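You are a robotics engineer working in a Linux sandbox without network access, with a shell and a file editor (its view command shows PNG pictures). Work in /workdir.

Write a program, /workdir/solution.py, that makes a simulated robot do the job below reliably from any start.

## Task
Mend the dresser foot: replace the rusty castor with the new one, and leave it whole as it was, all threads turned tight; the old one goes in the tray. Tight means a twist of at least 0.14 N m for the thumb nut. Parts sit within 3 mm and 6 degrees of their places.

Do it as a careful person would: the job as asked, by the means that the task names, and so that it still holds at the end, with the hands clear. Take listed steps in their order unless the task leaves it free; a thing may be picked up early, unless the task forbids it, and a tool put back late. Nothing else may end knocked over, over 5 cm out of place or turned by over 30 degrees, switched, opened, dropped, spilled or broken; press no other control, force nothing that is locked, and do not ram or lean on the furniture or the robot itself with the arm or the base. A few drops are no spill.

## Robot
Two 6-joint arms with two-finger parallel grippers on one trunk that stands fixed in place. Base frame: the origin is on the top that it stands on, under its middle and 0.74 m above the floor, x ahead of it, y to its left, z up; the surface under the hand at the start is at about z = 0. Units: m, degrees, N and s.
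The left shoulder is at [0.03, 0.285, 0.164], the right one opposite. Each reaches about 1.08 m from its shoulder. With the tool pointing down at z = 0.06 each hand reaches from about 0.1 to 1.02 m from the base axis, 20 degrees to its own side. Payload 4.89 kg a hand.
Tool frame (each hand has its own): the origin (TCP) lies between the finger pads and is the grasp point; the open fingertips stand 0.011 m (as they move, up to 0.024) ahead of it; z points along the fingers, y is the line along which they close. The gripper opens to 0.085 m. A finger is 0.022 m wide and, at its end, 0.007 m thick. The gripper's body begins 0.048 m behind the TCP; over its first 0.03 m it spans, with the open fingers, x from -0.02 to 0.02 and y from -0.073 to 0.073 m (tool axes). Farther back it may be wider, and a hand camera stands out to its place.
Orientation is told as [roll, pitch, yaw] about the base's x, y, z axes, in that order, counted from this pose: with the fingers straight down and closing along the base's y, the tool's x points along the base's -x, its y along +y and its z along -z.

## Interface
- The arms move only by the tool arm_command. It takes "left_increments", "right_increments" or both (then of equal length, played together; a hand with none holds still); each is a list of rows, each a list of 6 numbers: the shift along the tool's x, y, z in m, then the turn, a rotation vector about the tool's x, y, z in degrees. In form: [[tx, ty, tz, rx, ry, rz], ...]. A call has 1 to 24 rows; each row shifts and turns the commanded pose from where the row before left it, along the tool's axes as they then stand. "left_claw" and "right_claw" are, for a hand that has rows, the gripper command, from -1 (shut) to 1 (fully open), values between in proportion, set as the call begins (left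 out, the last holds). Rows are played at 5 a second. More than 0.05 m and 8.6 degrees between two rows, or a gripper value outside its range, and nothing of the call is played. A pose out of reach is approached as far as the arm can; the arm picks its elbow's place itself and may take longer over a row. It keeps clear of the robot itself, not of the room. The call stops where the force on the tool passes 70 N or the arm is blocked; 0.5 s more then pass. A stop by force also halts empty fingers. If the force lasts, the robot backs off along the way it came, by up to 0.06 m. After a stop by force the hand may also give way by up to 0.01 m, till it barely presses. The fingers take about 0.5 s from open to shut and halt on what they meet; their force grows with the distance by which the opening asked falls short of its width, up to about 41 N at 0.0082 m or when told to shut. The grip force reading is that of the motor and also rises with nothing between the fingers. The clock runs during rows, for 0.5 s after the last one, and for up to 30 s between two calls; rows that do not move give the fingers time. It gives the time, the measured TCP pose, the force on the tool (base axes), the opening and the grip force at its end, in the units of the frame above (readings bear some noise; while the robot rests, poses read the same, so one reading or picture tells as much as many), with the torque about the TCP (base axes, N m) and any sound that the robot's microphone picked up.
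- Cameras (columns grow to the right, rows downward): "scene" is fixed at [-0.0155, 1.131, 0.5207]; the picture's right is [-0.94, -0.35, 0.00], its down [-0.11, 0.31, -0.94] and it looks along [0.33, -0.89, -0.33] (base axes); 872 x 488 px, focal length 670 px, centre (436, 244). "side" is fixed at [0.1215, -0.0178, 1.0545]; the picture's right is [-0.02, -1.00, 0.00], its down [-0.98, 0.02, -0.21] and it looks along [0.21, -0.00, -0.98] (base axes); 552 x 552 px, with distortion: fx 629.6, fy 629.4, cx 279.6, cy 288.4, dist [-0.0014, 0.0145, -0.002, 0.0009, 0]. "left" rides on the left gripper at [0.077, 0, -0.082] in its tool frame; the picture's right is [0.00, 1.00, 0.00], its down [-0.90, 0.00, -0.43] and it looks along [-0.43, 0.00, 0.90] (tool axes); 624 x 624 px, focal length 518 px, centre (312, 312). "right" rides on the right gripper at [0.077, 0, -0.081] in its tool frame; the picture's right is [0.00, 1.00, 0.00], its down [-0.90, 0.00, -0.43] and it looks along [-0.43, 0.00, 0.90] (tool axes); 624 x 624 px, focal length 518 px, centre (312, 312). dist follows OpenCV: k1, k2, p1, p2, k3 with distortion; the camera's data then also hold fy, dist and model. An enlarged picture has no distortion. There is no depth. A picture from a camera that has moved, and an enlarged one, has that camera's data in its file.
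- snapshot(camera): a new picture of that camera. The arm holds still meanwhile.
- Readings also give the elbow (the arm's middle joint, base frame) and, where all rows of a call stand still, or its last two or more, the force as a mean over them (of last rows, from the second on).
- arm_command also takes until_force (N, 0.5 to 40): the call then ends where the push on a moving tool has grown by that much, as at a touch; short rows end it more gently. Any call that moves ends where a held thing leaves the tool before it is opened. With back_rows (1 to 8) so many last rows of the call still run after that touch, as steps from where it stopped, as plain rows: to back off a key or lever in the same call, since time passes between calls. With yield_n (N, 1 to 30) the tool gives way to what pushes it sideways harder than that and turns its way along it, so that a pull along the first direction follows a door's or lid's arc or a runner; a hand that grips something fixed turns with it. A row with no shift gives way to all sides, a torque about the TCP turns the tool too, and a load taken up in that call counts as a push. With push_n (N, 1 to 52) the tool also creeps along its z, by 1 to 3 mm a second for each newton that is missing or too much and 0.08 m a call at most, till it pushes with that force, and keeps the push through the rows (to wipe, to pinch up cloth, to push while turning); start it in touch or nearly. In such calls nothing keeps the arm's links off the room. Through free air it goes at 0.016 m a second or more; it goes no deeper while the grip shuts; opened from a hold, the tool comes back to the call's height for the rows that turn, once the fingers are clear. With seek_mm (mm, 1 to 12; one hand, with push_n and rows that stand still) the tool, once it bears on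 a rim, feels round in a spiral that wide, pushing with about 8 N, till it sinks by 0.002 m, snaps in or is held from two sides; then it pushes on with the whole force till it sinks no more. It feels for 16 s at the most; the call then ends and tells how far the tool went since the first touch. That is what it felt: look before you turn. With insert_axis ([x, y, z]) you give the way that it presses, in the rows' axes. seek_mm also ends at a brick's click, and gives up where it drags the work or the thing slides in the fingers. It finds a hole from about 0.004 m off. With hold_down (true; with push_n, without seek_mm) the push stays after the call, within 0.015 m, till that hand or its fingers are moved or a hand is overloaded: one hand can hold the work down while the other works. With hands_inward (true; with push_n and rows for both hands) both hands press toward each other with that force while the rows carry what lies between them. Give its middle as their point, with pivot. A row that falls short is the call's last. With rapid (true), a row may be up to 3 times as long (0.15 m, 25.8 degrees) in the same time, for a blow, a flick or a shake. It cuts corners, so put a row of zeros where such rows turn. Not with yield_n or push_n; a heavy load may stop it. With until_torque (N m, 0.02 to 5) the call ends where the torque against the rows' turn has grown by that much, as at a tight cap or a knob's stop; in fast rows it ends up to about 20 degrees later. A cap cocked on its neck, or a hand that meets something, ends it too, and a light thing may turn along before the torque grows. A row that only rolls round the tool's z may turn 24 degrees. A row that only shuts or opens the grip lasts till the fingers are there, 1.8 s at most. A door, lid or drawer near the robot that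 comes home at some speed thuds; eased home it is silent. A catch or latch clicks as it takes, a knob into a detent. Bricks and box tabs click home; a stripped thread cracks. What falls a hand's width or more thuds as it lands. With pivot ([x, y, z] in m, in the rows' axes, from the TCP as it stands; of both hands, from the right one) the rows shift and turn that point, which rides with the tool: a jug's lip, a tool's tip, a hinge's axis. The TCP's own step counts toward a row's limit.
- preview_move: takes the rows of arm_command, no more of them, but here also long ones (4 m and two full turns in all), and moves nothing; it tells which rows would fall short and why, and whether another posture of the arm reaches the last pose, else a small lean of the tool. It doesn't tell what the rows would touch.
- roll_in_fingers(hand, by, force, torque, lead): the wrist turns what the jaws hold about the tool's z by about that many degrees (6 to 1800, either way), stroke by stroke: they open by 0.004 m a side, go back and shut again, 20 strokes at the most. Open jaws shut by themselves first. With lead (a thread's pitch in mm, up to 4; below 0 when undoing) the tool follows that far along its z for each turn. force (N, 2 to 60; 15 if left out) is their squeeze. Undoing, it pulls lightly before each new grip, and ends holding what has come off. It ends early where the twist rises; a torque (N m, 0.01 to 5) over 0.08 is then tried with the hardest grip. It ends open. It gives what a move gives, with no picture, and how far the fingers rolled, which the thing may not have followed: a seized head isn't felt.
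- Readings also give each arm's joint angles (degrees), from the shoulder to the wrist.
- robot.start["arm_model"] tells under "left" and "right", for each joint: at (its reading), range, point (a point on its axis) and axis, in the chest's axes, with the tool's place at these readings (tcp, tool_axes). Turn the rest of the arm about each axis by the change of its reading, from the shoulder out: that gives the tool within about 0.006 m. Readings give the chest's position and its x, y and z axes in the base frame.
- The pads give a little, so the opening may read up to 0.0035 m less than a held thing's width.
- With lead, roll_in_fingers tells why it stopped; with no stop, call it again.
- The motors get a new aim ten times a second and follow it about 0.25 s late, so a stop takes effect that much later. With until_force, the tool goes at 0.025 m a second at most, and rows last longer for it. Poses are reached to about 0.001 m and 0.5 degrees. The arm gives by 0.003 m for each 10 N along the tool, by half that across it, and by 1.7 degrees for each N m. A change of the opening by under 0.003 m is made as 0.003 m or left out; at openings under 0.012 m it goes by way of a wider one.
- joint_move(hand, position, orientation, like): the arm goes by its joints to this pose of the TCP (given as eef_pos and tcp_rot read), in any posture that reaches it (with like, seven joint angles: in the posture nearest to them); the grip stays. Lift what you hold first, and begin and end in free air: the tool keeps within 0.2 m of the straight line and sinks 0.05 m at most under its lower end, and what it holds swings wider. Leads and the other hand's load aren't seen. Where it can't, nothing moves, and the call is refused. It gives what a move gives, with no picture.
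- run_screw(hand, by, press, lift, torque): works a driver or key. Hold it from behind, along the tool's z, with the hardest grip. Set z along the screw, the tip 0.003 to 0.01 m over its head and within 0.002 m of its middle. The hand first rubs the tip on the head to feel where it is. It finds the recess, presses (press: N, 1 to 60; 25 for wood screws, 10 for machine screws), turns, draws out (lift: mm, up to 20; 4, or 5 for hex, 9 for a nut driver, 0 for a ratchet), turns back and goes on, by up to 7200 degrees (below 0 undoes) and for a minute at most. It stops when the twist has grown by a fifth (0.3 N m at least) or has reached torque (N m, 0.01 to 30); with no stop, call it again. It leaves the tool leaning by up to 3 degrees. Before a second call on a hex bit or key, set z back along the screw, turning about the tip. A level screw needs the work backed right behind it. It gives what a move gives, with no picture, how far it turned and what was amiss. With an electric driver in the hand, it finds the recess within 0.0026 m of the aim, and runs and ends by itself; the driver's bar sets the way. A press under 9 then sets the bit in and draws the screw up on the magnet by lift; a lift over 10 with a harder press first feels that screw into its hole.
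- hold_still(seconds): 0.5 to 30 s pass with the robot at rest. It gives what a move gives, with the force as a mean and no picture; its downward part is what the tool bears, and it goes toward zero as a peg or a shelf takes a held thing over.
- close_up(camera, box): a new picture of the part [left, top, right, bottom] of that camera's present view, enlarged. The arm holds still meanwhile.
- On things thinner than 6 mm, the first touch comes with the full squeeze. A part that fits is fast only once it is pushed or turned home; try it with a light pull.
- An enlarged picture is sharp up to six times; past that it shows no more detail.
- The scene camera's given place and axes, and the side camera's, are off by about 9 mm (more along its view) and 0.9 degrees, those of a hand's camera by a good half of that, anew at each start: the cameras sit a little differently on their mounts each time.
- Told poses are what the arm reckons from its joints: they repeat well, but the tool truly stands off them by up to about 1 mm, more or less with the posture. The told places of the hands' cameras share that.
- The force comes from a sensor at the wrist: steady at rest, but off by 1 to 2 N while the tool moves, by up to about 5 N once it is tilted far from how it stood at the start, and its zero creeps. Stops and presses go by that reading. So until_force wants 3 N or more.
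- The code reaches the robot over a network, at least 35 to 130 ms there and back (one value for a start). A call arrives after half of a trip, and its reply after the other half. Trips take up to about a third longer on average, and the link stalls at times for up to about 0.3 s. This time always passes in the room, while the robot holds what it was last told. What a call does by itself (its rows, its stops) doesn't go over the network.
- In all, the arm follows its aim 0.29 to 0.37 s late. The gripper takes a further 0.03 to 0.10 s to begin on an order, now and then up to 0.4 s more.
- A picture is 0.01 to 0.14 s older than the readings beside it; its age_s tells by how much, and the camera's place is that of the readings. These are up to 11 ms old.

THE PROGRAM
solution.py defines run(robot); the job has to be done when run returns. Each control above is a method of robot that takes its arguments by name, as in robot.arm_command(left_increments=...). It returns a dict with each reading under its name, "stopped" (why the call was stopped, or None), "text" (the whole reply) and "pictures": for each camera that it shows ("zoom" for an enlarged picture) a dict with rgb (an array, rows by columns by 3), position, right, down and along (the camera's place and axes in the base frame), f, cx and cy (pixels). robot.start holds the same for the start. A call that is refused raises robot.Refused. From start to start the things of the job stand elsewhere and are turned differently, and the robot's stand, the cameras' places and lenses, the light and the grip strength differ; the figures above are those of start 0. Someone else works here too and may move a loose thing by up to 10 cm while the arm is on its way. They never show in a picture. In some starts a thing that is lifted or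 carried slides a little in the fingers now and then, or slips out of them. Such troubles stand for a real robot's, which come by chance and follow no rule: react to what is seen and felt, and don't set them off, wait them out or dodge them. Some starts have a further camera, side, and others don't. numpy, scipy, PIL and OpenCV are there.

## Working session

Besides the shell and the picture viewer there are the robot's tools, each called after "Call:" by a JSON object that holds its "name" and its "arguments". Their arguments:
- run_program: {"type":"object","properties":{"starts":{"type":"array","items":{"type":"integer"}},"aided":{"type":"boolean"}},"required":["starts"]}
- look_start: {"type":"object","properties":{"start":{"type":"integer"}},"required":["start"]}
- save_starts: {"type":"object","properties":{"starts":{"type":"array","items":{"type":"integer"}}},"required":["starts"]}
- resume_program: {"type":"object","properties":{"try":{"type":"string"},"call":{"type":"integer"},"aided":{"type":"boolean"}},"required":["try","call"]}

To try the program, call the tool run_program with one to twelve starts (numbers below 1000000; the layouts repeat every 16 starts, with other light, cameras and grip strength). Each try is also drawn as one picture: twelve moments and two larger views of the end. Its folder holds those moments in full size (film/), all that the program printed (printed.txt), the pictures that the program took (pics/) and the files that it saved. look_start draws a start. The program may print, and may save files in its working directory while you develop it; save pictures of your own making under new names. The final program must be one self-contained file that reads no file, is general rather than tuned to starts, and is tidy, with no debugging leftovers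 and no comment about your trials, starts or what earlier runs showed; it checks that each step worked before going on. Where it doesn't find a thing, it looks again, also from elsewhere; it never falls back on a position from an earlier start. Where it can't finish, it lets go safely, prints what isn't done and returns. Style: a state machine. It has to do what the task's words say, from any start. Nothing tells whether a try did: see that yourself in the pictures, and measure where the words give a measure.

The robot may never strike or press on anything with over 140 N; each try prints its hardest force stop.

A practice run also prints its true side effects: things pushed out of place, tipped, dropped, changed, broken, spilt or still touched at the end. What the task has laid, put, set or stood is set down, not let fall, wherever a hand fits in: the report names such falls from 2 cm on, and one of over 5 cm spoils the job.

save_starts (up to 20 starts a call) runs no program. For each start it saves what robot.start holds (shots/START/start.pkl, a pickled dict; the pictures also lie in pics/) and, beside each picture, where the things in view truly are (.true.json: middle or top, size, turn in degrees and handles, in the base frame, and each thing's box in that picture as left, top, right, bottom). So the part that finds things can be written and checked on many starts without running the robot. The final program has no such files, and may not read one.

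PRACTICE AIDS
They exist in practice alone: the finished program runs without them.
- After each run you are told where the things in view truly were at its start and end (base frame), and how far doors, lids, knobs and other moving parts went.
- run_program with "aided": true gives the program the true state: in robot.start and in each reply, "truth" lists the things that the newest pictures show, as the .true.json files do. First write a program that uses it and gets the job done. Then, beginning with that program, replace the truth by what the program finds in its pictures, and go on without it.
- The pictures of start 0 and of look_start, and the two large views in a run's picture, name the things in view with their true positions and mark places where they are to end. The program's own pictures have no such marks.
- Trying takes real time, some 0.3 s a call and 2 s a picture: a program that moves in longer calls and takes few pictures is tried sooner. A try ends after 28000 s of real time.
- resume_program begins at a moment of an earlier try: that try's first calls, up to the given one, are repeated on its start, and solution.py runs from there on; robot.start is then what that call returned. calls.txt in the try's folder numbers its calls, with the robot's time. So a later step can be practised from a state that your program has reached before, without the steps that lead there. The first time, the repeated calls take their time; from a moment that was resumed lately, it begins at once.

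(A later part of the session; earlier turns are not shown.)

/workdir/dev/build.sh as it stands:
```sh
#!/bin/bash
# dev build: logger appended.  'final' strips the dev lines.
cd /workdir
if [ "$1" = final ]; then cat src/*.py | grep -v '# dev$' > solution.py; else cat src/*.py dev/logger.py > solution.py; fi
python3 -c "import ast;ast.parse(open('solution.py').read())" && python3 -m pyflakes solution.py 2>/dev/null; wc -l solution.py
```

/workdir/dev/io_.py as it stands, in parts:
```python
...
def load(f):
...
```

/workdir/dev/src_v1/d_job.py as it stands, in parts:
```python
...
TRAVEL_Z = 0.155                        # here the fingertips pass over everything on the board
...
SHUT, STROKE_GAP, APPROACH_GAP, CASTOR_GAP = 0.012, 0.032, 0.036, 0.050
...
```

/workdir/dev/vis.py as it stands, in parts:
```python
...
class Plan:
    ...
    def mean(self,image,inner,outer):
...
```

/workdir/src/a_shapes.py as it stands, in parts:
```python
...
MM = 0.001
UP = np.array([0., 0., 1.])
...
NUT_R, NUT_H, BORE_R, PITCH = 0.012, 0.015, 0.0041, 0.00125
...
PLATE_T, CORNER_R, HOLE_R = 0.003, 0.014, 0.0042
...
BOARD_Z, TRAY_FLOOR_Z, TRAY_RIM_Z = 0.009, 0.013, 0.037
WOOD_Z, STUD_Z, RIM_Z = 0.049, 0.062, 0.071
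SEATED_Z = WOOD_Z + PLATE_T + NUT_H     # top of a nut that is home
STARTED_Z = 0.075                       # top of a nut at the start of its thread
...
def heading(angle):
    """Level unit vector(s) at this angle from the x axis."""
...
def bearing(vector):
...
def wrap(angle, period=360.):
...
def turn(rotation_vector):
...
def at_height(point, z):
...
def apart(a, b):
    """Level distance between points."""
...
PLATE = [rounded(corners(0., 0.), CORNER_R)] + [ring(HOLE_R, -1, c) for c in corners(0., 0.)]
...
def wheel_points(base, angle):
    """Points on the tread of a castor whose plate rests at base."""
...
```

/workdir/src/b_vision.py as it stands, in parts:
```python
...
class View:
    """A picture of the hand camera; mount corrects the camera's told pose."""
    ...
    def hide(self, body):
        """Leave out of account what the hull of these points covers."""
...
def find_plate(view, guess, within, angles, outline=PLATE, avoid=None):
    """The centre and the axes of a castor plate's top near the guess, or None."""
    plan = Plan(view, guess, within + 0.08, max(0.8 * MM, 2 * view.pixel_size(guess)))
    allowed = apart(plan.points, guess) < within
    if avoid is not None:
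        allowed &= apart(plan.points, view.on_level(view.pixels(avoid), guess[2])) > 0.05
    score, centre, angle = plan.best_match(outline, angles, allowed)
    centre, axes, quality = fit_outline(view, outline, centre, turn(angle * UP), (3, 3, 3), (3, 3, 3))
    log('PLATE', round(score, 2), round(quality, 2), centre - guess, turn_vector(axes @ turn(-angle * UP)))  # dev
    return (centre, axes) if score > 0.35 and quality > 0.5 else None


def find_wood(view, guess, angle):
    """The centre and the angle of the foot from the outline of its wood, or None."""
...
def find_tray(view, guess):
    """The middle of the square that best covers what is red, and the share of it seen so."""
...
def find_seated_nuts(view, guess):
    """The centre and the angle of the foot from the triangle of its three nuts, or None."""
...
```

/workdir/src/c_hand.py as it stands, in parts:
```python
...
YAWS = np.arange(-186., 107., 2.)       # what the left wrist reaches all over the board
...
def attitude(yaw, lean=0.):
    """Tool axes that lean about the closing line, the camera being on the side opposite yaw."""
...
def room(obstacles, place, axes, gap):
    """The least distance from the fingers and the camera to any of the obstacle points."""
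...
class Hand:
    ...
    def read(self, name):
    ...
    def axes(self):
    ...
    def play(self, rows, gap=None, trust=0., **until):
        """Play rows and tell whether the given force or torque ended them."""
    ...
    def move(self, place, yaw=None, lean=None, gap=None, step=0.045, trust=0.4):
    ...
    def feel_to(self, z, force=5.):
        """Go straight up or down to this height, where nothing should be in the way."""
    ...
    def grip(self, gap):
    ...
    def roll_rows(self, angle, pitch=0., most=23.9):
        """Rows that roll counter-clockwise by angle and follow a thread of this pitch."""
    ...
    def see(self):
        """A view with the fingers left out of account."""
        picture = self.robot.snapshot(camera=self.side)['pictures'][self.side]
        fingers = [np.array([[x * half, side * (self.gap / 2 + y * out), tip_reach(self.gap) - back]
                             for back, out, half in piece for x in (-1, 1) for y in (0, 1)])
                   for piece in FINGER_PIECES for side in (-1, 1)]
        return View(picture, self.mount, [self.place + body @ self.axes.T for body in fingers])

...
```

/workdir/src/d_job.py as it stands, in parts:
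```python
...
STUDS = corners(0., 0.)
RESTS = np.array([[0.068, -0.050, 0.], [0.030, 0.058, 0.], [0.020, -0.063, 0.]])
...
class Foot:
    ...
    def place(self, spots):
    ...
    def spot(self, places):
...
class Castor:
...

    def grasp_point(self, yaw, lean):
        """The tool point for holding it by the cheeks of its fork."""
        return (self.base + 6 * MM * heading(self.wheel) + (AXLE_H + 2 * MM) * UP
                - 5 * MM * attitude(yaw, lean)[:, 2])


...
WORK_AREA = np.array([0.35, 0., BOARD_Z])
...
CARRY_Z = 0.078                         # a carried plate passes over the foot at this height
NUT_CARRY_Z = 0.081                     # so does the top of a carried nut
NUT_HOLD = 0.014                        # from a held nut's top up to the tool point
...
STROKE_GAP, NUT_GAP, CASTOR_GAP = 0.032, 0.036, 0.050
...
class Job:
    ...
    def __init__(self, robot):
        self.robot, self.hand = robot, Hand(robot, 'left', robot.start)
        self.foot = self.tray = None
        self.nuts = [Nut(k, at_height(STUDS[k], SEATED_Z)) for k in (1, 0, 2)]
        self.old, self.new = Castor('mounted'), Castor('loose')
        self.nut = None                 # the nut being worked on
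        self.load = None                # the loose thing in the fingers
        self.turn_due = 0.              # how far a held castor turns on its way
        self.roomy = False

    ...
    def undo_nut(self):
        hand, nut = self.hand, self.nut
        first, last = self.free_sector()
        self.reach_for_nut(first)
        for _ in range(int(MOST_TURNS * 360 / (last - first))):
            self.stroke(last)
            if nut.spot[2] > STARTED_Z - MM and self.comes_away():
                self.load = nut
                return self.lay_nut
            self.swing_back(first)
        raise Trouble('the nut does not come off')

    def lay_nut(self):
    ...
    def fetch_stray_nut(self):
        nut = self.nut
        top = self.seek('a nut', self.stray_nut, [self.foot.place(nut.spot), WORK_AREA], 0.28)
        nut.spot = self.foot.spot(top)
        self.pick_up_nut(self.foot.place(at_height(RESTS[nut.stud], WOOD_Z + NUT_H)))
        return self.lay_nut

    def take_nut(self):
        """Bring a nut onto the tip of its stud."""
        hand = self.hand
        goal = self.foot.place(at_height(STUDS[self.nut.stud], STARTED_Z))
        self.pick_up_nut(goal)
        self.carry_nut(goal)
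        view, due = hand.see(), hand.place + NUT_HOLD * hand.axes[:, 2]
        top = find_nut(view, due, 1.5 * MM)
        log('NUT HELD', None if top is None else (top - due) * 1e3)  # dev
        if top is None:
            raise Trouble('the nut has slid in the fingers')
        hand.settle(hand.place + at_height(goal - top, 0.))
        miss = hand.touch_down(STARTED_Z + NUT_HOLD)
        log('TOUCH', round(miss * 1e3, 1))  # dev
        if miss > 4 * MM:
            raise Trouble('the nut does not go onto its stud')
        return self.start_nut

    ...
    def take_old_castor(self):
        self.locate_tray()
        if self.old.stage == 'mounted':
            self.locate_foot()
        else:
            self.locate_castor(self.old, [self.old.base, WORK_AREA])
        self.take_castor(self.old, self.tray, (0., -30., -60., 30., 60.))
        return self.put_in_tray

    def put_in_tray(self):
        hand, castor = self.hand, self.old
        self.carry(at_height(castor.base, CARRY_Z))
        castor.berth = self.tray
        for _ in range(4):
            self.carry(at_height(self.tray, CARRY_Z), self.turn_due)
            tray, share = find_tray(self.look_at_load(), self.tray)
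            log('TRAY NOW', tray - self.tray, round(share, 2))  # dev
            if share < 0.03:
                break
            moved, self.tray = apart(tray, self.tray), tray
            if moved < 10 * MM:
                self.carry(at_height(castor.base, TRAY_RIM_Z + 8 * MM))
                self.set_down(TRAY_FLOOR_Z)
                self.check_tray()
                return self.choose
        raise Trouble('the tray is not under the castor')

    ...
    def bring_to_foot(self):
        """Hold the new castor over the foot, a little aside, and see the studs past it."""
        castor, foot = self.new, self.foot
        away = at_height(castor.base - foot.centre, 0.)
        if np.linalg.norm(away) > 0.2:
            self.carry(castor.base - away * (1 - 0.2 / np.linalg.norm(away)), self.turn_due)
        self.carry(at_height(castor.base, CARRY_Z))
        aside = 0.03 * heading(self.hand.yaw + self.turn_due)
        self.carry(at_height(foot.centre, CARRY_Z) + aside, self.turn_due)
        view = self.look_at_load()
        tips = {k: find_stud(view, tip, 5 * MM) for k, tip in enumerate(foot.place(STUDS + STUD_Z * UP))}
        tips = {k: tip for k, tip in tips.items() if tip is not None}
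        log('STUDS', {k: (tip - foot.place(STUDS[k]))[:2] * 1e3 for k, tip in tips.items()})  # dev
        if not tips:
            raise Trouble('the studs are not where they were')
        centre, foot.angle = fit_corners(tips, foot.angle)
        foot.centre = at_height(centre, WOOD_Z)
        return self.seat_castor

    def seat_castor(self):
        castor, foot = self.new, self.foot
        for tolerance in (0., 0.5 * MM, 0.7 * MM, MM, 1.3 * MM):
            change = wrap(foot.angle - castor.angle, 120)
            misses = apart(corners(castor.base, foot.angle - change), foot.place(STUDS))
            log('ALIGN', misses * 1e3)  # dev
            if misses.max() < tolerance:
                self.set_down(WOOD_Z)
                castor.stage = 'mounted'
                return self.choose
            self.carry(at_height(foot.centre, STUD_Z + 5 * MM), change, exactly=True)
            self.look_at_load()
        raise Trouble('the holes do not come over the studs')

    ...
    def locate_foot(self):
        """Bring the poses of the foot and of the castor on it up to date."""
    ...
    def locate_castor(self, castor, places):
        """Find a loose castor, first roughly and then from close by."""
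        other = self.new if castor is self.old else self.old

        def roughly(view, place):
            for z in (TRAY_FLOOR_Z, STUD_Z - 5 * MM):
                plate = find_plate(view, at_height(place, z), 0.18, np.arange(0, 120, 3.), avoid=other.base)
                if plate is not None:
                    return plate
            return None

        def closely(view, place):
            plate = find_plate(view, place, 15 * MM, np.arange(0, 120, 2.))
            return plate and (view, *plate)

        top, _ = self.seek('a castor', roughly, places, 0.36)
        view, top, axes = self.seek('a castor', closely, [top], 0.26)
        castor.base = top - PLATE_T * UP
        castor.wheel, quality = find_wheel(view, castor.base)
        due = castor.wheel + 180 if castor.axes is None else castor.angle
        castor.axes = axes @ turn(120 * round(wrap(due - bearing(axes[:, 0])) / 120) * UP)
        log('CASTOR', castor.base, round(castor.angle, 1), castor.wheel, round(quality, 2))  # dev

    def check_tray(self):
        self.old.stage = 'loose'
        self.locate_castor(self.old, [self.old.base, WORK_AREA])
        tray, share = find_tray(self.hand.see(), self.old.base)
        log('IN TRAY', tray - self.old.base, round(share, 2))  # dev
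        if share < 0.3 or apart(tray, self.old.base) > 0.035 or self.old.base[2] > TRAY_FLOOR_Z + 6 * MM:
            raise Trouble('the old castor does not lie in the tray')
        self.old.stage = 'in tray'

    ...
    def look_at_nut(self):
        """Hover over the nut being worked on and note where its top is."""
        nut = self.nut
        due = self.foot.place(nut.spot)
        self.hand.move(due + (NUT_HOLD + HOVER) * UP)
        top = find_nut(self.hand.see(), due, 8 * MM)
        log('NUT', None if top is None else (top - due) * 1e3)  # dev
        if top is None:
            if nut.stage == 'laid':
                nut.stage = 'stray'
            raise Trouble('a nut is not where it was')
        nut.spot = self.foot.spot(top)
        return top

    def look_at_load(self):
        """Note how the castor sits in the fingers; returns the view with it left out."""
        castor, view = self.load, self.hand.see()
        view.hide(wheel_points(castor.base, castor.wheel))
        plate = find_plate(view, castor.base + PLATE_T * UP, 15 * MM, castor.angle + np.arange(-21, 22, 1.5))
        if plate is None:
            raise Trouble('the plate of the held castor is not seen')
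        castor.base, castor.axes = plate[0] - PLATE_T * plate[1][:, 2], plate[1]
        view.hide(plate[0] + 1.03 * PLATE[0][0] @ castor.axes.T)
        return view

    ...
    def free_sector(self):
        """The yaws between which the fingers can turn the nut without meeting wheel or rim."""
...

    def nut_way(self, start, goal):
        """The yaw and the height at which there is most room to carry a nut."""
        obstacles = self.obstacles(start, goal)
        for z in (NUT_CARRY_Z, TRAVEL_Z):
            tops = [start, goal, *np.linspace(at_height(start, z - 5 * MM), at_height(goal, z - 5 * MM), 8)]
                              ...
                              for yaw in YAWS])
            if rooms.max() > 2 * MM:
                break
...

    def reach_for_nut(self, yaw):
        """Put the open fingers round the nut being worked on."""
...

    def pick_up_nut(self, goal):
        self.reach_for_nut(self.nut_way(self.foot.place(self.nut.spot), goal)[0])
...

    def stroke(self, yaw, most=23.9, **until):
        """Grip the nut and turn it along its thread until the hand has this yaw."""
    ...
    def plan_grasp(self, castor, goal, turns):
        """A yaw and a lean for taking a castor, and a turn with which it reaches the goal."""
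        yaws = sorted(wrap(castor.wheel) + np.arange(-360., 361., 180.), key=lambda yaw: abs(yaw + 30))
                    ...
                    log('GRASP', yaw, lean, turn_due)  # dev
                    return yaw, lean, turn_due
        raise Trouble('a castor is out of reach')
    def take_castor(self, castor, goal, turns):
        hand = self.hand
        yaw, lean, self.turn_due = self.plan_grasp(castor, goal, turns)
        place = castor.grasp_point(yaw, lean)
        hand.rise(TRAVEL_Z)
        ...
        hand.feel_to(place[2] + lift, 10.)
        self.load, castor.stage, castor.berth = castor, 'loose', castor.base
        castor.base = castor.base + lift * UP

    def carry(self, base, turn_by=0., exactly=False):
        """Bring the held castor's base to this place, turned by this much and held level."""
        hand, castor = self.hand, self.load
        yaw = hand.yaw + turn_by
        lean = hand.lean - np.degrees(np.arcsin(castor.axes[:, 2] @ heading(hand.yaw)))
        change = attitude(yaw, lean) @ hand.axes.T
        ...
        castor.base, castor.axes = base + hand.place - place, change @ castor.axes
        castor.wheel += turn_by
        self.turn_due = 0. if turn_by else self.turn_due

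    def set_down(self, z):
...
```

```bash
cd /workdir && python3 - <<'EOF'
p='/workdir/src/d_job.py'; s=open(p).read()
def rep(a,b,n=1):
    global s
    assert s.count(a)>=1,a
    s=s.replace(a,b)
rep("        self.turn_due = 0.              # how far a held castor turns on its way\n","        self.end_yaw = 0.               # the hand's yaw at the end of a castor's way\n")
rep("""                self.load = nut
                return self.lay_nut
""","""                self.load = nut
                yaw = self.carrying_yaw(self.rest(), np.arange(first, last, 2.))
                hand.play(hand.roll_rows(yaw - hand.yaw))
                return self.lay_nut
""")
rep("""        hand, nut = self.hand, self.nut
        rest = self.foot.place(at_height(RESTS[nut.stud], WOOD_Z + NUT_H))
        self.carry_nut(rest)""","""        hand, nut, rest = self.hand, self.nut, self.rest()
        self.carry_nut(rest)""")
rep("""        self.pick_up_nut(self.foot.place(at_height(RESTS[nut.stud], WOOD_Z + NUT_H)))
        return self.lay_nut""","""        if top[2] > SEATED_Z:
            nut.stage = 'to undo'
            return self.choose
        self.pick_up_nut(self.rest(), YAWS)
        return self.lay_nut""")
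rep("""        if top[2] > SEATED_Z:
            nut.stage = 'to undo'
            return self.choose
""","""        if apart(top, self.foot.place(STUDS[nut.stud])) < 6 * MM:
            nut.stage = 'to undo'
            return self.undo_nut
""")
rep("        self.pick_up_nut(goal)\n","        self.pick_up_nut(goal, np.arange(*self.free_sector(), 2.))\n")
rep("""        if self.old.stage == 'mounted':
            self.locate_foot()
        else:
            self.locate_castor""","""        if self.old.stage == 'loose':
            self.locate_castor""")
rep("self.carry(at_height(self.tray, CARRY_Z), self.turn_due)","self.carry(at_height(self.tray, CARRY_Z), self.end_yaw)")
rep("""        if np.linalg.norm(away) > 0.2:
            self.carry(castor.base - away * (1 - 0.2 / np.linalg.norm(away)), self.turn_due)""","""        if np.linalg.norm(away) > 0.22:
            self.carry(castor.base - away * (1 - 0.22 / np.linalg.norm(away)), self.end_yaw)""")
rep("""        aside = 0.03 * heading(self.hand.yaw + self.turn_due)
        self.carry(at_height(foot.centre, CARRY_Z) + aside, self.turn_due)""","""        self.carry(at_height(foot.centre, CARRY_Z) + 0.03 * heading(self.end_yaw), self.end_yaw)""")
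rep("self.carry(at_height(foot.centre, STUD_Z + 5 * MM), change, exactly=True)","self.carry(at_height(foot.centre, STUD_Z + 5 * MM), self.hand.yaw + change, exactly=True)")
rep("""        due = castor.wheel + 180 if castor.axes is None else castor.angle
        castor.axes = axes @ turn(120 * round(wrap(due - bearing(axes[:, 0])) / 120) * UP)""","""        thirds = round(wrap(castor.wheel + 180 - bearing(axes[:, 0])) / 120)
        castor.axes = axes @ turn(120 * thirds * UP)""")
rep("""            if nut.stage == 'laid':
                nut.stage = 'stray'""","""            if nut.stage == 'laid' or nut.spot[2] > STARTED_Z - 1.5 * MM:
                nut.stage = 'stray'""")
a=s.index("    def nut_way("); b=s.index("    def reach_for_nut")
s=s[:a]+'''    def rest(self):
        return self.foot.place(at_height(RESTS[self.nut.stud], WOOD_Z + NUT_H))

    def room_on_way(self, goal, yaws):
        """For each yaw, the fingers' room at the ends of the nut's way and along its low part."""
        ends = np.array([self.foot.place(self.nut.spot), goal])
        low = np.linspace(*(at_height(end, NUT_CARRY_Z - 5 * MM) for end in ends), 8)
        obstacles = self.obstacles(*ends)
        return np.array([[min(room(obstacles, top + NUT_HOLD * UP, attitude(yaw), NUT_GAP) for top in tops)
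                          for yaw in yaws] for tops in (ends, low)])

    def carrying_yaw(self, goal, yaws):
        at_ends, between = np.minimum(self.room_on_way(goal, yaws), 10 * MM)
        best = np.argmax(at_ends + 0.5 * np.maximum(between, 0.) - 0.005 * MM * abs(yaws - yaws.mean()))
        log('WAY', yaws[best], round(at_ends[best] * 1e3, 1), round(between[best] * 1e3, 1))  # dev
        return yaws[best]

'''+s[b:]
a=s.index("    def pick_up_nut("); b=s.index("    def stroke(")
s=s[:a]+'''    def pick_up_nut(self, goal, yaws):
        self.reach_for_nut(self.carrying_yaw(goal, yaws))
        self.load = self.nut
        self.hand.grip(SHUT)

    def carry_nut(self, goal):
        """Carry the nut to above the goal, low if there is room for that."""
        hand = self.hand
        z = NUT_CARRY_Z if self.room_on_way(goal, [hand.yaw]).min() > 2 * MM else TRAVEL_Z
        hand.feel_to(z + NUT_HOLD)
        hand.move(at_height(goal, z + NUT_HOLD), step=0.02)
        self.nut.spot = self.foot.spot(goal)

'''+s[b:]
rep('''"""A yaw and a lean for taking a castor, and a turn with which it reaches the goal."""''','''"""A yaw and a lean for taking a castor, and the yaw, after one of the turns, at its goal."""''')
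rep("return yaw, lean, turn_due","return yaw, lean, yaw + turn_due")
rep("yaw, lean, self.turn_due = self.plan_grasp(castor, goal, turns)\n","yaw, lean, self.end_yaw = self.plan_grasp(castor, goal, turns)\n        castor.stage = 'loose'\n")
rep("self.load, castor.stage, castor.berth = castor, 'loose', castor.base","self.load, castor.berth = castor, castor.base")
rep('''    def carry(self, base, turn_by=0., exactly=False):
        """Bring the held castor's base to this place, turned by this much and held level."""
        hand, castor = self.hand, self.load
        yaw = hand.yaw + turn_by
''','''    def carry(self, base, yaw=None, exactly=False):
        """Bring the held castor's base to this place, holding it level."""
        hand, castor = self.hand, self.load
        yaw = hand.yaw if yaw is None else yaw
        castor.wheel += yaw - hand.yaw
''')
rep("""        castor.wheel += turn_by
        self.turn_due = 0. if turn_by else self.turn_due
""","")
open(p,'w').write(s)
EOF
dev/build.sh
cat > dev/t7.py <<'EOF'
import sys,os,re,glob,numpy as np
sys.path.insert(0,'/workdir/dev'); from io_ import *
os.chdir('/tmp'); src=''.join(open(f).read() for f in sorted(glob.glob('/workdir/src/*.py')))
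def log(*a):
    with np.printoptions(precision=4,suppress=True,linewidth=250): print('   ',*a)
exec(src)
R='/workdir/runs/013_start4/pics/'; m=np.array([-0.0016,0.0021,-0.0083,0.1387,-0.4189,0.5037])
V=lambda n: View(load(R+f'{n}_left.png'),m)
print(find_seated_nuts(View(load(R+'010_left.png'),np.zeros(6)),WORK_AREA))
c=np.array([0.381,0.111,WOOD_Z])
for n in ('012','283','305','346','674'):
    v=V(n); w=find_wood(v,c,10.); p=find_plate(v,w[0]+PLATE_T*UP,4*MM,[w[1]],PLATE[:1]); print(n,w, p and (p[0],bearing(p[1][:,0])))
find_plate(V('290'),c+PLATE_T*UP,4*MM,[10.3])
for n in ('281','298','303'): print(n,find_tray(V(n),np.array([0.3,0.33,0.])))
find_plate(V('303'),np.array([0.268,0.36,TRAY_FLOOR_Z]),0.18,np.arange(0,120,3.))
for n in ('307','281'):
  for z in (TRAY_FLOOR_Z,0.057): find_plate(V(n),np.array([0.3,-0.13 if n=='307' else 0.35,z]),0.18,np.arange(0,120,3.),avoid=c)
EOF
time python3 dev/t7.py
```

```text
1242 solution.py
(array([0.37933333, 0.11433333, 0.067     ]), 10.21086769107792)
    WOOD 0.91 [0.0008 0.0014 0.    ] 10.0
    PLATE 0.77 0.71 [ 0.0004 -0.0002 -0.0008] [ 0.524  -0.6598 -0.1762]
012 (array([0.38176444, 0.11237354, 0.049     ]), np.float64(10.022729321748503)) (array([0.38219199, 0.11215668, 0.05119094]), np.float64(9.843912554386463))
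    WOOD 0.88 [-0.0003 -0.      0.    ] 10.3
    PLATE 0.9 0.87 [ 0.0003 -0.0001 -0.0018] [ 0.8517 -0.0257 -0.1159]
283 (array([0.38066298, 0.1109643 , 0.049     ]), np.float64(10.25190240745048)) (array([0.38094508, 0.1108931 , 0.0501533 ]), np.float64(10.134739817004299))
    WOOD 0.88 [-0.0006  0.0001  0.    ] 10.3
    PLATE 0.17 0.15 [ 0.0006  0.0041 -0.0016] [ 0.0133  0.0994 -0.0358]
305 (array([0.38039033, 0.11111357, 0.049     ]), np.float64(10.288073594146809)) None
    WOOD 0.86 [-0.0005  0.0004  0.    ] 10.2
    PLATE 0.9 0.96 [ 0.0002  0.0003 -0.0012] [0.6285 0.8915 0.4899]
346 (array([0.38046859, 0.11138672, 0.049     ]), np.float64(10.215808638683495)) (array([0.38067867, 0.11164961, 0.05080974]), np.float64(10.710896470322048))
    WOOD 0.85 [-0.0019  0.0006  0.    ] 10.0
    PLATE 0.72 0.73 [ 0.0006 -0.0002 -0.0003] [ 0.9886  0.6188 -0.1417]
674 (array([0.37911437, 0.11164893, 0.049     ]), np.float64(10.003094288801643)) (array([0.37969415, 0.11141327, 0.05173085]), np.float64(9.865565588202603))
    PLATE 0.73 0.77 [-0.      0.0008 -0.0012] [-0.6833  0.0472 -0.2694]
281 (array([0.2682, 0.3606, 0.013 ]), np.float64(0.9484179739431))
298 (array([0.1395, 0.342 , 0.013 ]), np.float64(0.034262948207171275))
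303 (array([0.266625, 0.357375, 0.013   ]), np.float64(0.24321418973394246))
    PLATE 0.61 0.63 [-0.0015 -0.0008  0.0023] [0.8026 0.6563 1.2045]
    PLATE 0.9 0.72 [-0.0839 -0.0099  0.0005] [-0.6504  0.5842 -0.8014]
    PLATE 0.38 0.39 [-0.0748 -0.0145 -0.0015] [ 0.868  -1.5014 -0.9826]
    PLATE 0.31 0.17 [ 0.0093  0.0618 -0.0001] [ 0.089  -0.0879 -0.0266]
    PLATE 0.3 0.17 [ 0.0049  0.0499 -0.0005] [ 0.1169 -0.8712  0.9495]
real	0m8.324s
user	0m8.140s
sys	0m0.200s
```

```bash
cd /workdir && python3 - <<'EOF'
p='/workdir/src/d_job.py'; s=open(p).read()
def rep(a,b,n=1):
    global s
    assert s.count(a)>=1,a
    s=s.replace(a,b)
rep('''    def grasp_point(self, yaw, lean):''','''    def hide_in(self, view):
        view.hide(wheel_points(self.base, self.wheel))
        view.hide(self.base + (1.03 * PLATE[0][0] + PLATE_T * UP) @ self.axes.T)
        return view

    def grasp_point(self, yaw, lean):''')
rep("""        view.hide(plate[0] + 1.03 * PLATE[0][0] @ castor.axes.T)
        return view""","""        return castor.hide_in(view)""")
rep("find_tray(self.hand.see(), self.old.base)","find_tray(self.old.hide_in(self.hand.see()), self.old.base)")
open(p,'w').write(s)
p='/workdir/src/b_vision.py'; s=open(p).read()
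rep("score > 0.35 and quality > 0.5","score > 0.4 and quality > 0.45")
open(p,'w').write(s)
EOF
dev/build.sh
```

```text
1246 solution.py
```

Call:
{"name": "run_program", "arguments": {"starts": [0,3,5,7,10,14], "aided": true}}

```text
start 0: the program ran to its end; ended at 2387 s after 1508 calls; force stops 0; side effects: none; picture: runs/014_start0/film.png
truly, at the start (base frame, m): dresser foot middle [0.359, 0.004, 0.04], turned -68.0 degrees; new castor middle [0.213, -0.276, 0.014], turned -32.0 degrees; thumb nut middle [0.392, 0.008, 0.06], turned -68.0 degrees; thumb nut middle [0.296, 0.022, 0.06], turned -68.0 degrees; thumb nut middle [0.332, -0.068, 0.06], turned -68.0 degrees; rusty castor middle [0.353, -0.008, 0.054], turned -68.0 degrees; scrap tray top [0.274, 0.241, 0.013], turned -88.0 degrees; dresser foot leaflet middle [0.652, -0.135, 0.133], turned -87.0 degrees; rusty castor wheel middle [0.331, -0.017, 0.09], turned to -0.0 degrees (shut 0.0, open 360.0); rusty castor fork middle [0.339, -0.013, 0.067], turned to 0.0 degrees (shut 0.0, open 360.0); new castor wheel middle [0.2, -0.296, 0.05], turned to 0.0 degrees (shut 0.0, open 360.0); new castor fork middle [0.205, -0.288, 0.027], turned to -0.0 degrees (shut 0.0, open 360.0); castor work board middle [0.337, -0.002, 0.005], turned -88.0 degrees; tray middle [0.274, 0.241, 0.023], turned -88.0 degrees
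truly, at the end (base frame, m): dresser foot middle [0.489, 0.084, 0.04], turned 108.0 degrees; new castor middle [0.495, 0.095, 0.054], turned 108.0 degrees; thumb nut middle [0.456, 0.082, 0.06], turned 144.0 degrees; thumb nut middle [0.551, 0.063, 0.06], turned 152.0 degrees; thumb nut middle [0.52, 0.155, 0.06], turned 82.0 degrees; rusty castor middle [0.256, 0.257, 0.018], turned -79.0 degrees; scrap tray top [0.244, 0.256, 0.013], turned -99.0 degrees; new castor wheel middle [0.517, 0.104, 0.09], turned to -475.7 degrees (shut 0.0, open 360.0); new castor fork middle [0.509, 0.1, 0.067], turned to 7.0 degrees (shut 0.0, open 360.0); castor work board middle [0.338, -0.003, 0.005], turned -88.0 degrees; dresser foot leaflet middle [0.686, -0.138, 0.133], turned -95.0 degrees; rusty castor wheel middle [0.233, 0.252, 0.054], turned to 2.9 degrees (shut 0.0, open 360.0); rusty castor fork middle [0.242, 0.254, 0.031], turned to 0.6 degrees (shut 0.0, open 360.0); tray middle [0.244, 0.256, 0.023], turned -99.0 degrees
truly, parts that move: rusty castor wheel turns from 0 (shut) to 360 (open) degrees: -0 at the start, -0 to 6.6 on the way, 2.9 at the end; rusty castor fork turns from 0 (shut) to 360 (open) degrees: 0 at the start, -0.7 to 2.6 on the way, 0.6 at the end; new castor wheel turns from 0 (shut) to 360 (open) degrees: 0 at the start, -475.9 to 2.3 on the way, -475.7 at the end; new castor fork turns from 0 (shut) to 360 (open) degrees: -0 at the start, -0 to 44.4 on the way, 7 at the end
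Trouble in put_in_tray: the plate of the held castor is not seen.
Trouble in put_in_tray: the castor does not come all the way down.
Trouble in take_nut: there is nothing between the fingers.
Trouble in tighten_nut: the nut binds before it is down.
Trouble in lay_nut: a nut is not where it was.
Trouble in take_nut: there is nothing between the fingers.
Trouble in take_nut: there is nothing between the fingers.
Trouble in tighten_nut: the nut binds before it is down.
Trouble in tighten_nut: the nut binds before it is down.
Trouble in tighten_nut: the nut binds before it is down.
Trouble in tighten_nut: the nut does not get tight.
Trouble in inspect: the three nuts cannot be seen.
Trouble in let_go: 1.004705882352941 is not a number from -1 to 1.
Trouble in let_go: 1.004705882352941 is not a number from -1 to 1.
Trouble in let_go: 1.004705882352941 is not a number from -1 to 1.
Not done: the last check.
Trouble in give_up: 1.004705882352941 is not a number from -1 to 1.

start 3: the program ran to its end; ended at 961 s after 579 calls; force stops 0; side effects: none; picture: runs/014_start3/film.png
truly, at the start (base frame, m): dresser foot middle [0.375, -0.1, 0.04], turned -81.0 degrees; new castor middle [0.179, -0.302, 0.014], turned 105.0 degrees; thumb nut middle [0.408, -0.105, 0.06], turned -81.0 degrees; thumb nut middle [0.317, -0.069, 0.06], turned -81.0 degrees; thumb nut middle [0.332, -0.165, 0.06], turned -81.0 degrees; rusty castor middle [0.366, -0.111, 0.054], turned -81.0 degrees; scrap tray top [0.267, 0.15, 0.013], turned -88.0 degrees; dresser foot leaflet middle [0.651, -0.081, 0.133], turned -87.0 degrees; rusty castor wheel middle [0.343, -0.114, 0.09], turned to -0.0 degrees (shut 0.0, open 360.0); rusty castor fork middle [0.352, -0.113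, 0.067], turned to 0.0 degrees (shut 0.0, open 360.0); castor work board middle [0.332, -0.093, 0.005], turned -88.0 degrees; tray middle [0.267, 0.15, 0.023], turned -88.0 degrees
truly, at the end (base frame, m): dresser foot middle [0.374, -0.1, 0.04], turned -81.0 degrees; new castor middle [0.365, -0.111, 0.054], turned -81.0 degrees; thumb nut middle [0.407, -0.104, 0.06], turned -58.0 degrees; thumb nut middle [0.316, -0.07, 0.06], turned -39.0 degrees; thumb nut middle [0.332, -0.165, 0.06], turned -107.0 degrees; rusty castor middle [0.281, 0.152, 0.018], turned -81.0 degrees; scrap tray top [0.268, 0.149, 0.013], turned -88.0 degrees; rusty castor wheel middle [0.257, 0.148, 0.054], turned to -2.7 degrees (shut 0.0, open 360.0); rusty castor fork middle [0.266, 0.15, 0.031], turned to 0.4 degrees (shut 0.0, open 360.0); tray middle [0.268, 0.149, 0.023], turned -88.0 degrees; new castor wheel middle [0.342, -0.114, 0.09], turned to 0.6 degrees (shut 0.0, open 360.0); new castor fork middle [0.351, -0.113, 0.067], turned to -3.3 degrees (shut 0.0, open 360.0); castor work board middle [0.332, -0.094, 0.005], turned -88.0 degrees
truly, parts that move: rusty castor wheel turns from 0 (shut) to 360 (open) degrees: -0 at the start, -2.7 to 0.1 on the way, -2.7 at the end; rusty castor fork turns from 0 (shut) to 360 (open) degrees: 0 at the start, 0 to 0.5 on the way, 0.4 at the end; new castor wheel turns from 0 (shut) to 360 (open) degrees: -0 at the start, -0.1 to 0.6 on the way, 0.6 at the end; new castor fork turns from 0 (shut) to 360 (open) degrees: -0 at the start, -3.9 to 0.5 on the way, -3.3 at the end
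Trouble in take_nut: the nut has slid in the fingers.
Done: the new castor is on, its nuts are tight and the old one is in the tray.

start 5: the program ran to its end; ended at 918 s after 566 calls; force stops 0; side effects: none; picture: runs/014_start5/film.png
truly, at the start (base frame, m): dresser foot middle [0.35, 0.027, 0.04], turned -86.0 degrees; new castor middle [0.209, -0.25, 0.014], turned 170.0 degrees; thumb nut middle [0.383, 0.02, 0.06], turned -86.0 degrees; thumb nut middle [0.295, 0.063, 0.06], turned -86.0 degrees; thumb nut middle [0.302, -0.034, 0.06], turned -86.0 degrees; rusty castor middle [0.341, 0.018, 0.054], turned -86.0 degrees; scrap tray top [0.28, 0.264, 0.013], turned -90.0 degrees; dresser foot leaflet middle [0.662, 0.003, 0.133], turned -91.0 degrees; rusty castor wheel middle [0.317, 0.016, 0.09], turned to -0.0 degrees (shut 0.0, open 360.0); rusty castor fork middle [0.326, 0.016, 0.067], turned to 0.0 degrees (shut 0.0, open 360.0); tray middle [0.28, 0.264, 0.023], turned -90.0 degrees; castor work board middle [0.334, 0.018, 0.005], turned -90.0 degrees; new castor wheel middle [0.213, -0.226, 0.05], turned to -0.0 degrees (shut 0.0, open 360.0); new castor fork middle [0.212, -0.235, 0.027], turned to 0.0 degrees (shut 0.0, open 360.0)
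truly, at the end (base frame, m): dresser foot middle [0.347, 0.027, 0.04], turned -86.0 degrees; new castor middle [0.337, 0.017, 0.054], turned -86.0 degrees; thumb nut middle [0.379, 0.02, 0.06], turned -129.0 degrees; thumb nut middle [0.293, 0.063, 0.06], turned -46.0 degrees; thumb nut middle [0.299, -0.034, 0.06], turned -126.0 degrees; rusty castor middle [0.294, 0.264, 0.018], turned -86.0 degrees; scrap tray top [0.28, 0.263, 0.013], turned -90.0 degrees; rusty castor wheel middle [0.27, 0.262, 0.054], turned to -1.0 degrees (shut 0.0, open 360.0); rusty castor fork middle [0.279, 0.263, 0.031], turned to -1.3 degrees (shut 0.0, open 360.0); tray middle [0.28, 0.263, 0.023], turned -90.0 degrees; new castor wheel middle [0.313, 0.016, 0.09], turned to -1.3 degrees (shut 0.0, open 360.0); new castor fork middle [0.322, 0.016, 0.067], turned to -0.2 degrees (shut 0.0, open 360.0); castor work board middle [0.335, 0.018, 0.005], turned -90.0 degrees
truly, parts that move: rusty castor wheel turns from 0 (shut) to 360 (open) degrees: -0 at the start, -1 to -0 on the way, -1 at the end; rusty castor fork turns from 0 (shut) to 360 (open) degrees: 0 at the start, -1.7 to 0 on the way, -1.3 at the end; new castor wheel turns from 0 (shut) to 360 (open) degrees: -0 at the start, -2.2 to -0 on the way, -1.3 at the end; new castor fork turns from 0 (shut) to 360 (open) degrees: 0 at the start, -0.3 to 2.2 on the way, -0.2 at the end
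Done: the new castor is on, its nuts are tight and the old one is in the tray.

start 7: the program ran to its end; ended at 1010 s after 593 calls; force stops 0; side effects: none; picture: runs/014_start7/film.png
truly, at the start (base frame, m): dresser foot middle [0.339, 0.004, 0.04], turned -83.0 degrees; new castor middle [0.19, -0.235, 0.014], turned 106.0 degrees; thumb nut middle [0.372, -0.001, 0.06], turned -83.0 degrees; thumb nut middle [0.283, 0.037, 0.06], turned -83.0 degrees; thumb nut middle [0.294, -0.059, 0.06], turned -83.0 degrees; rusty castor middle [0.33, -0.006, 0.054], turned -83.0 degrees; scrap tray top [0.275, 0.243, 0.013], turned -90.0 degrees; dresser foot leaflet middle [0.619, -0.033, 0.133], turned -90.0 degrees; rusty castor wheel middle [0.306, -0.009, 0.09], turned to -0.0 degrees (shut 0.0, open 360.0); rusty castor fork middle [0.315, -0.008, 0.067], turned to 0.0 degrees (shut 0.0, open 360.0); tray middle [0.275, 0.243, 0.023], turned -90.0 degrees; castor work board middle [0.332, -0.002, 0.005], turned -90.0 degrees; new castor wheel middle [0.213, -0.229, 0.05], turned to -0.0 degrees (shut 0.0, open 360.0); new castor fork middle [0.204, -0.231, 0.027], turned to -0.0 degrees (shut 0.0, open 360.0)
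truly, at the end (base frame, m): dresser foot middle [0.339, 0.004, 0.04], turned -84.0 degrees; new castor middle [0.33, -0.005, 0.054], turned -84.0 degrees; thumb nut middle [0.372, -0.001, 0.06], turned -98.0 degrees; thumb nut middle [0.283, 0.038, 0.06], turned -55.0 degrees; thumb nut middle [0.293, -0.058, 0.06], turned -123.0 degrees; rusty castor middle [0.289, 0.244, 0.018], turned -84.0 degrees; scrap tray top [0.276, 0.243, 0.013], turned -90.0 degrees; rusty castor wheel middle [0.265, 0.242, 0.054], turned to 0.8 degrees (shut 0.0, open 360.0); rusty castor fork middle [0.274, 0.243, 0.031], turned to -2.8 degrees (shut 0.0, open 360.0); tray middle [0.276, 0.243, 0.023], turned -90.0 degrees; new castor wheel middle [0.306, -0.007, 0.09], turned to -0.3 degrees (shut 0.0, open 360.0); new castor fork middle [0.315, -0.007, 0.067], turned to -5.3 degrees (shut 0.0, open 360.0); castor work board middle [0.332, -0.002, 0.005], turned -90.0 degrees
truly, parts that move: rusty castor wheel turns from 0 (shut) to 360 (open) degrees: -0 at the start, -0 to 0.8 on the way, 0.8 at the end; rusty castor fork turns from 0 (shut) to 360 (open) degrees: 0 at the start, -2.8 to 0 on the way, -2.8 at the end; new castor wheel turns from 0 (shut) to 360 (open) degrees: -0 at the start, -0.3 to -0 on the way, -0.3 at the end; new castor fork turns from 0 (shut) to 360 (open) degrees: -0 at the start, -5.3 to -0 on the way, -5.3 at the end
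Trouble in take_nut: the nut has slid in the fingers.
Trouble in take_nut: the nut has slid in the fingers.
Done: the new castor is on, its nuts are tight and the old one is in the tray.

start 10: the program ran to its end; ended at 968 s after 592 calls; force stops 0; side effects: none; picture: runs/014_start10/film.png
truly, at the start (base frame, m): dresser foot middle [0.278, -0.001, 0.04], turned -84.0 degrees; new castor middle [0.203, -0.272, 0.014], turned 107.0 degrees; thumb nut middle [0.31, -0.007, 0.06], turned -84.0 degrees; thumb nut middle [0.222, 0.032, 0.06], turned -84.0 degrees; thumb nut middle [0.232, -0.064, 0.06], turned -84.0 degrees; rusty castor middle [0.269, -0.011, 0.054], turned -84.0 degrees; scrap tray top [0.271, 0.248, 0.013], turned -90.0 degrees; dresser foot leaflet middle [0.612, -0.065, 0.133], turned -90.0 degrees
truly, at the end (base frame, m): dresser foot middle [0.275, -0.002, 0.04], turned -84.0 degrees; new castor middle [0.266, -0.013, 0.054], turned -84.0 degrees; thumb nut middle [0.308, -0.008, 0.06], turned -55.0 degrees; thumb nut middle [0.219, 0.032, 0.06], turned -15.0 degrees; thumb nut middle [0.229, -0.065, 0.06], turned -130.0 degrees; rusty castor middle [0.286, 0.247, 0.018], turned -84.0 degrees; scrap tray top [0.271, 0.247, 0.013], turned -90.0 degrees; rusty castor wheel middle [0.262, 0.245, 0.054], turned to -2.6 degrees (shut 0.0, open 360.0); rusty castor fork middle [0.271, 0.246, 0.031], turned to 0.1 degrees (shut 0.0, open 360.0); tray middle [0.271, 0.247, 0.023], turned -90.0 degrees; new castor wheel middle [0.242, -0.014, 0.09], turned to -5.9 degrees (shut 0.0, open 360.0); new castor fork middle [0.251, -0.014, 0.067], turned to -3.6 degrees (shut 0.0, open 360.0); castor work board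 middle [0.326, 0.002, 0.005], turned -90.0 degrees
truly, parts that move: rusty castor wheel turns from 0 (shut) to 360 (open) degrees: -0 at the start, -2.6 to -0 on the way, -2.6 at the end; rusty castor fork turns from 0 (shut) to 360 (open) degrees: 0 at the start, -0.1 to 0.2 on the way, 0.1 at the end; new castor wheel turns from 0 (shut) to 360 (open) degrees: 0 at the start, -5.9 to 0 on the way, -5.9 at the end; new castor fork turns from 0 (shut) to 360 (open) degrees: 0 at the start, -5.3 to 0 on the way, -3.6 at the end
Trouble in take_new_castor: there is nothing between the fingers.
Trouble in bring_to_foot: the studs are not where they were.
Done: the new castor is on, its nuts are tight and the old one is in the tray.

start 14: the program ran to its end; ended at 951 s after 611 calls; force stops 0; side effects: none; picture: runs/014_start14/film.png
truly, at the start (base frame, m): dresser foot middle [0.348, -0.023, 0.04], turned -87.0 degrees; new castor middle [0.283, -0.208, 0.014], turned -92.0 degrees; thumb nut middle [0.381, -0.031, 0.06], turned -87.0 degrees; thumb nut middle [0.294, 0.014, 0.06], turned -87.0 degrees; thumb nut middle [0.299, -0.083, 0.06], turned -87.0 degrees; rusty castor middle [0.339, -0.033, 0.054], turned -87.0 degrees; scrap tray top [0.295, 0.232, 0.013], turned -89.0 degrees; rusty castor wheel middle [0.315, -0.034, 0.09], turned to -0.0 degrees (shut 0.0, open 360.0); dresser foot leaflet middle [0.652, -0.034, 0.133], turned -91.0 degrees; new castor wheel middle [0.259, -0.207, 0.05], turned to -0.0 degrees (shut 0.0, open 360.0); new castor fork middle [0.268, -0.207, 0.027], turned to 0.0 degrees (shut 0.0, open 360.0); rusty castor fork middle [0.324, -0.033, 0.067], turned to 0.0 degrees (shut 0.0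, open 360.0); castor work board middle [0.355, -0.011, 0.005], turned -89.0 degrees; tray middle [0.295, 0.232, 0.023], turned -89.0 degrees
truly, at the end (base frame, m): dresser foot middle [0.345, -0.02, 0.04], turned -87.0 degrees; new castor middle [0.335, -0.029, 0.054], turned -87.0 degrees; thumb nut middle [0.377, -0.027, 0.06], turned -156.0 degrees; thumb nut middle [0.291, 0.017, 0.06], turned -47.0 degrees; thumb nut middle [0.296, -0.079, 0.06], turned -112.0 degrees; rusty castor middle [0.309, 0.232, 0.018], turned -87.0 degrees; scrap tray top [0.295, 0.232, 0.013], turned -89.0 degrees; rusty castor wheel middle [0.285, 0.231, 0.054], turned to -4.1 degrees (shut 0.0, open 360.0); rusty castor fork middle [0.294, 0.231, 0.031], turned to -1.3 degrees (shut 0.0, open 360.0); tray middle [0.295, 0.232, 0.023], turned -89.0 degrees; new castor wheel middle [0.311, -0.03, 0.09], turned to -0.5 degrees (shut 0.0, open 360.0); new castor fork middle [0.32, -0.029, 0.067], turned to -0.2 degrees (shut 0.0, open 360.0); castor work board middle [0.356, -0.012, 0.005], turned -89.0 degrees
truly, parts that move: rusty castor wheel turns from 0 (shut) to 360 (open) degrees: -0 at the start, -4.1 to -0 on the way, -4.1 at the end; new castor wheel turns from 0 (shut) to 360 (open) degrees: -0 at the start, -0.5 to 0.2 on the way, -0.5 at the end; new castor fork turns from 0 (shut) to 360 (open) degrees: 0 at the start, -0.4 to 0 on the way, -0.2 at the end; rusty castor fork turns from 0 (shut) to 360 (open) degrees: 0 at the start, -1.3 to 0 on the way, -1.3 at the end
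Trouble in start_nut: the thread does not take the nut.
Done: the new castor is on, its nuts are tight and the old one is in the tray.
```

```bash
cd /workdir && cat > dev/dg.py <<'EOF'
# digest: dg.py log [from#] [to#] [-c calls] [-t truth]
import sys,re,ast
a=[x for x in sys.argv[1:] if not x.startswith('-')]; fl=[x for x in sys.argv[1:] if x.startswith('-')]
lo=int(a[1]) if len(a)>1 else 0; hi=int(a[2]) if len(a)>2 else 10**9
n=0; last={}; out=[]
for l in open(a[0]):
    l=l.rstrip('\n')
    if l.startswith('#'):
        n=int(l[1:].split()[0])
        if '-c' in fl and lo<=n<=hi and 'snapshot' not in l and 'preview' not in l:
            l=re.sub(r"\(left hand\)|left_|; the commanded.*|stopped in |[\[\]{}',]","",l); out.append(l[:170])
        continue
    if 'TRUTH' in l:
        t=ast.literal_eval(l.split('TRUTH')[1].strip()); ch=[]
        for e in t:
            if 'fork' in e[0]: key=e[0]; v=(round(e[2]/4),)
            else: key=e[0]; v=tuple(round(x/0.004) for x in e[1])+(round((e[2] or 0)/4) if e[0]!='nut' else 0,round((e[3] or 0)/3))
            if v not in last.setdefault(key,[]): ch.append(f"{e[0]} {e[1] if 'fork' not in e[0] else ''} {e[2]}"+(f" tilt{e[3]}" if e[3] else ''))
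        last={k:[] for k in last if k in [e[0] for e in t]}|{k:v for k,v in last.items() if k not in [e[0] for e in t]}
        for e in t:
            last.setdefault(e[0],[]).append((round(e[2]/4),) if 'fork' in e[0] else tuple(round(x/0.004) for x in e[1])+(round((e[2] or 0)/4) if e[0]!='nut' else 0,round((e[3] or 0)/3)))
        if ch and '-t' in fl and lo<=n<=hi: out.append(f'   T#{n} '+'; '.join(ch))
        continue
    if lo<=n<=hi:
        if '-s' in fl and not l.startswith(('TROUBLE',)): continue
        l=re.sub(r'(\d\.\d{4})\d+',r'\1',l); l=re.sub(r' +',' ',l).replace('[ ','[').replace('array','')
        out.append((f'@{n} ' if l.startswith(('STATE','TROUBLE')) else '  ')+l[:170])
print('\n'.join(out))
EOF
python3 dev/dg.py runs/014_start0/log.txt -s -t | cut -c1-220 | head -70
```

```text
   T#9 dresser foot [0.359, 0.004, 0.04] -68.0; new castor [0.213, -0.276, 0.014] -32.0; nut [0.392, 0.008, 0.06] -68.0; nut [0.296, 0.022, 0.06] -68.0; nut [0.332, -0.068, 0.06] -68.0; rusty castor [0.353, -0.008, 0.054
   T#98 nut [0.347, 0.051, 0.057] -33.0
   T#172 nut [0.422, -0.035, 0.057] -46.0; nut [0.349, 0.05, 0.057] -33.0; nut [0.334, -0.069, 0.06] -68.0; tray [0.275, 0.241, 0.023] -88.0
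   T#242 nut [0.421, -0.036, 0.057] -46.0; nut [0.383, -0.065, 0.057] -113.0
   T#259 rusty castor [0.287, 0.245, 0.077] -69.0 tilt2
@259 TROUBLE put_in_tray the plate of the held castor is not seen
   T#266 rusty castor [0.293, 0.248, 0.018] -68.0; rusty fork  2.2
   T#285 rusty castor [0.287, 0.246, 0.081] -69.0
@287 TROUBLE put_in_tray the castor does not come all the way down
   T#295 rusty castor [0.294, 0.248, 0.018] -68.0; rusty fork  1.4
   T#314 rusty castor [0.285, 0.245, 0.082] -68.0
   T#321 rusty castor [0.285, 0.244, 0.018] -68.0
   T#345 new castor [0.327, -0.021, 0.082] -68.0
   T#349 new castor [0.355, -0.01, 0.071] -68.0 tilt1
   T#357 new castor [0.355, -0.009, 0.054] -69.0
@364 TROUBLE take_nut there is nothing between the fingers
   T#386 nut [0.349, 0.051, 0.057] -33.0
   T#401 nut [0.298, 0.022, 0.073] -33.0
   T#413 nut [0.422, -0.036, 0.057] -47.0; nut [0.299, 0.021, 0.067] -77.0
   T#469 nut [0.299, 0.021, 0.06] 2.0
@469 TROUBLE tighten_nut the nut binds before it is down
   T#547 dresser foot [0.411, 0.027, 0.04] -74.0; new castor [0.404, 0.016, 0.054] -74.0; nut [0.467, -0.017, 0.057] -51.0; nut [0.35, 0.05, 0.067] -35.0; nut [0.427, -0.043, 0.057] -118.0
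@547 TROUBLE lay_nut a nut is not where it was
   T#575 nut [0.404, 0.075, 0.057] 7.0
@589 TROUBLE take_nut there is nothing between the fingers
   T#594 nut [0.364, 0.067, 0.058] 8.0 tilt12
   T#611 nut [0.403, 0.073, 0.057] 8.0
@624 TROUBLE take_nut there is nothing between the fingers
   T#629 nut [0.402, 0.074, 0.057] 12.0
   T#644 nut [0.403, 0.076, 0.057] 9.0
   T#659 nut [0.349, 0.051, 0.073] 9.0
   T#671 dresser foot [0.411, 0.072, 0.04] -33.0; new castor [0.414, 0.058, 0.054] -33.0; nut [0.482, 0.076, 0.057] -10.0; nut [0.35, 0.049, 0.067] -36.0; nut [0.469, 0.03, 0.057] -77.0; rusty castor [0.271, 0.253, 0.018
   T#726 new castor [0.416, 0.058, 0.054] -33.0; nut [0.483, 0.076, 0.057] -10.0; nut [0.351, 0.049, 0.06] 55.0; nut [0.471, 0.03, 0.057] -77.0; new fork  41.3
@726 TROUBLE tighten_nut the nut binds before it is down
   T#805 nut [0.377, 0.104, 0.057] 3.0; nut [0.47, 0.029, 0.057] -77.0
   T#820 nut [0.351, 0.05, 0.072] 5.0
   T#833 dresser foot [0.411, 0.08, 0.04] -23.0; new castor [0.415, 0.068, 0.054] -23.0; nut [0.48, 0.096, 0.057] 0.0; nut [0.355, 0.047, 0.067] -72.0; nut [0.476, 0.048, 0.057] -67.0; rusty castor [0.265, 0.257, 0.018] 
   T#890 nut [0.356, 0.048, 0.06] 20.0
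   T#905 nut [0.432, 0.106, 0.073] -5.0 tilt1
   T#917 dresser foot [0.429, 0.074, 0.04] 10.0; new castor [0.44, 0.066, 0.054] 10.0; nut [0.433, 0.107, 0.067] -60.0; nut [0.4, 0.015, 0.06] 54.0; nut [0.501, 0.082, 0.057] -34.0; rusty castor [0.256, 0.256, 0.018] -79
   T#974 dresser foot [0.43, 0.074, 0.04] 10.0; nut [0.433, 0.108, 0.06] 29.0; nut [0.501, 0.083, 0.057] -34.0; new fork  14.0
@974 TROUBLE tighten_nut the nut binds before it is down
   T#1051 dresser foot [0.43, 0.074, 0.04] 11.0; new castor [0.442, 0.066, 0.054] 11.0; nut [0.482, 0.128, 0.057] -8.0
   T#1064 nut [0.434, 0.107, 0.073] -8.0
   T#1076 dresser foot [0.453, 0.081, 0.04] 51.0; new castor [0.467, 0.082, 0.054] 51.0; nut [0.434, 0.108, 0.067] -52.0; nut [0.468, 0.017, 0.06] 94.0; nut [0.502, 0.133, 0.057] 6.0; new fork  12.2
   T#1131 new castor [0.466, 0.082, 0.054] 51.0; nut [0.434, 0.108, 0.06] 38.0
@1131 TROUBLE tighten_nut the nut binds before it is down
   T#1214 dresser foot [0.453, 0.081, 0.04] 50.0; new castor [0.467, 0.082, 0.054] 51.0; nut [0.457, 0.155, 0.057] 71.0
   T#1227 nut [0.434, 0.108, 0.073] 80.0
   T#1240 dresser foot [0.466, 0.098, 0.04] 88.0; new castor [0.476, 0.107, 0.054] 88.0; nut [0.434, 0.108, 0.067] 34.0; nut [0.516, 0.057, 0.06] 131.0; nut [0.473, 0.169, 0.057] 44.0
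   T#1296 nut [0.434, 0.108, 0.06] 123.0
   T#1312 nut [0.519, 0.154, 0.073] 44.0
   T#1325 dresser foot [0.489, 0.083, 0.04] 109.0; new castor [0.496, 0.095, 0.054] 109.0; nut [0.455, 0.081, 0.06] 145.0; nut [0.551, 0.063, 0.06] 152.0; nut [0.519, 0.155, 0.067] -7.0
@1449 TROUBLE tighten_nut the nut does not get tight
   T#1454 nut [0.52, 0.155, 0.062] 97.0; new fork  7.0
   T#1485 nut [0.52, 0.155, 0.06] 82.0
@1504 TROUBLE inspect the three nuts cannot be seen
@1504 TROUBLE let_go 1.0047 is not a number from -1 to 1
@1504 TROUBLE let_go 1.0047 is not a number from -1 to 1
@1504 TROUBLE let_go 1.0047 is not a number from -1 to 1
@1504 TROUBLE give_up 1.0047 is not a number from -1 to 1
```

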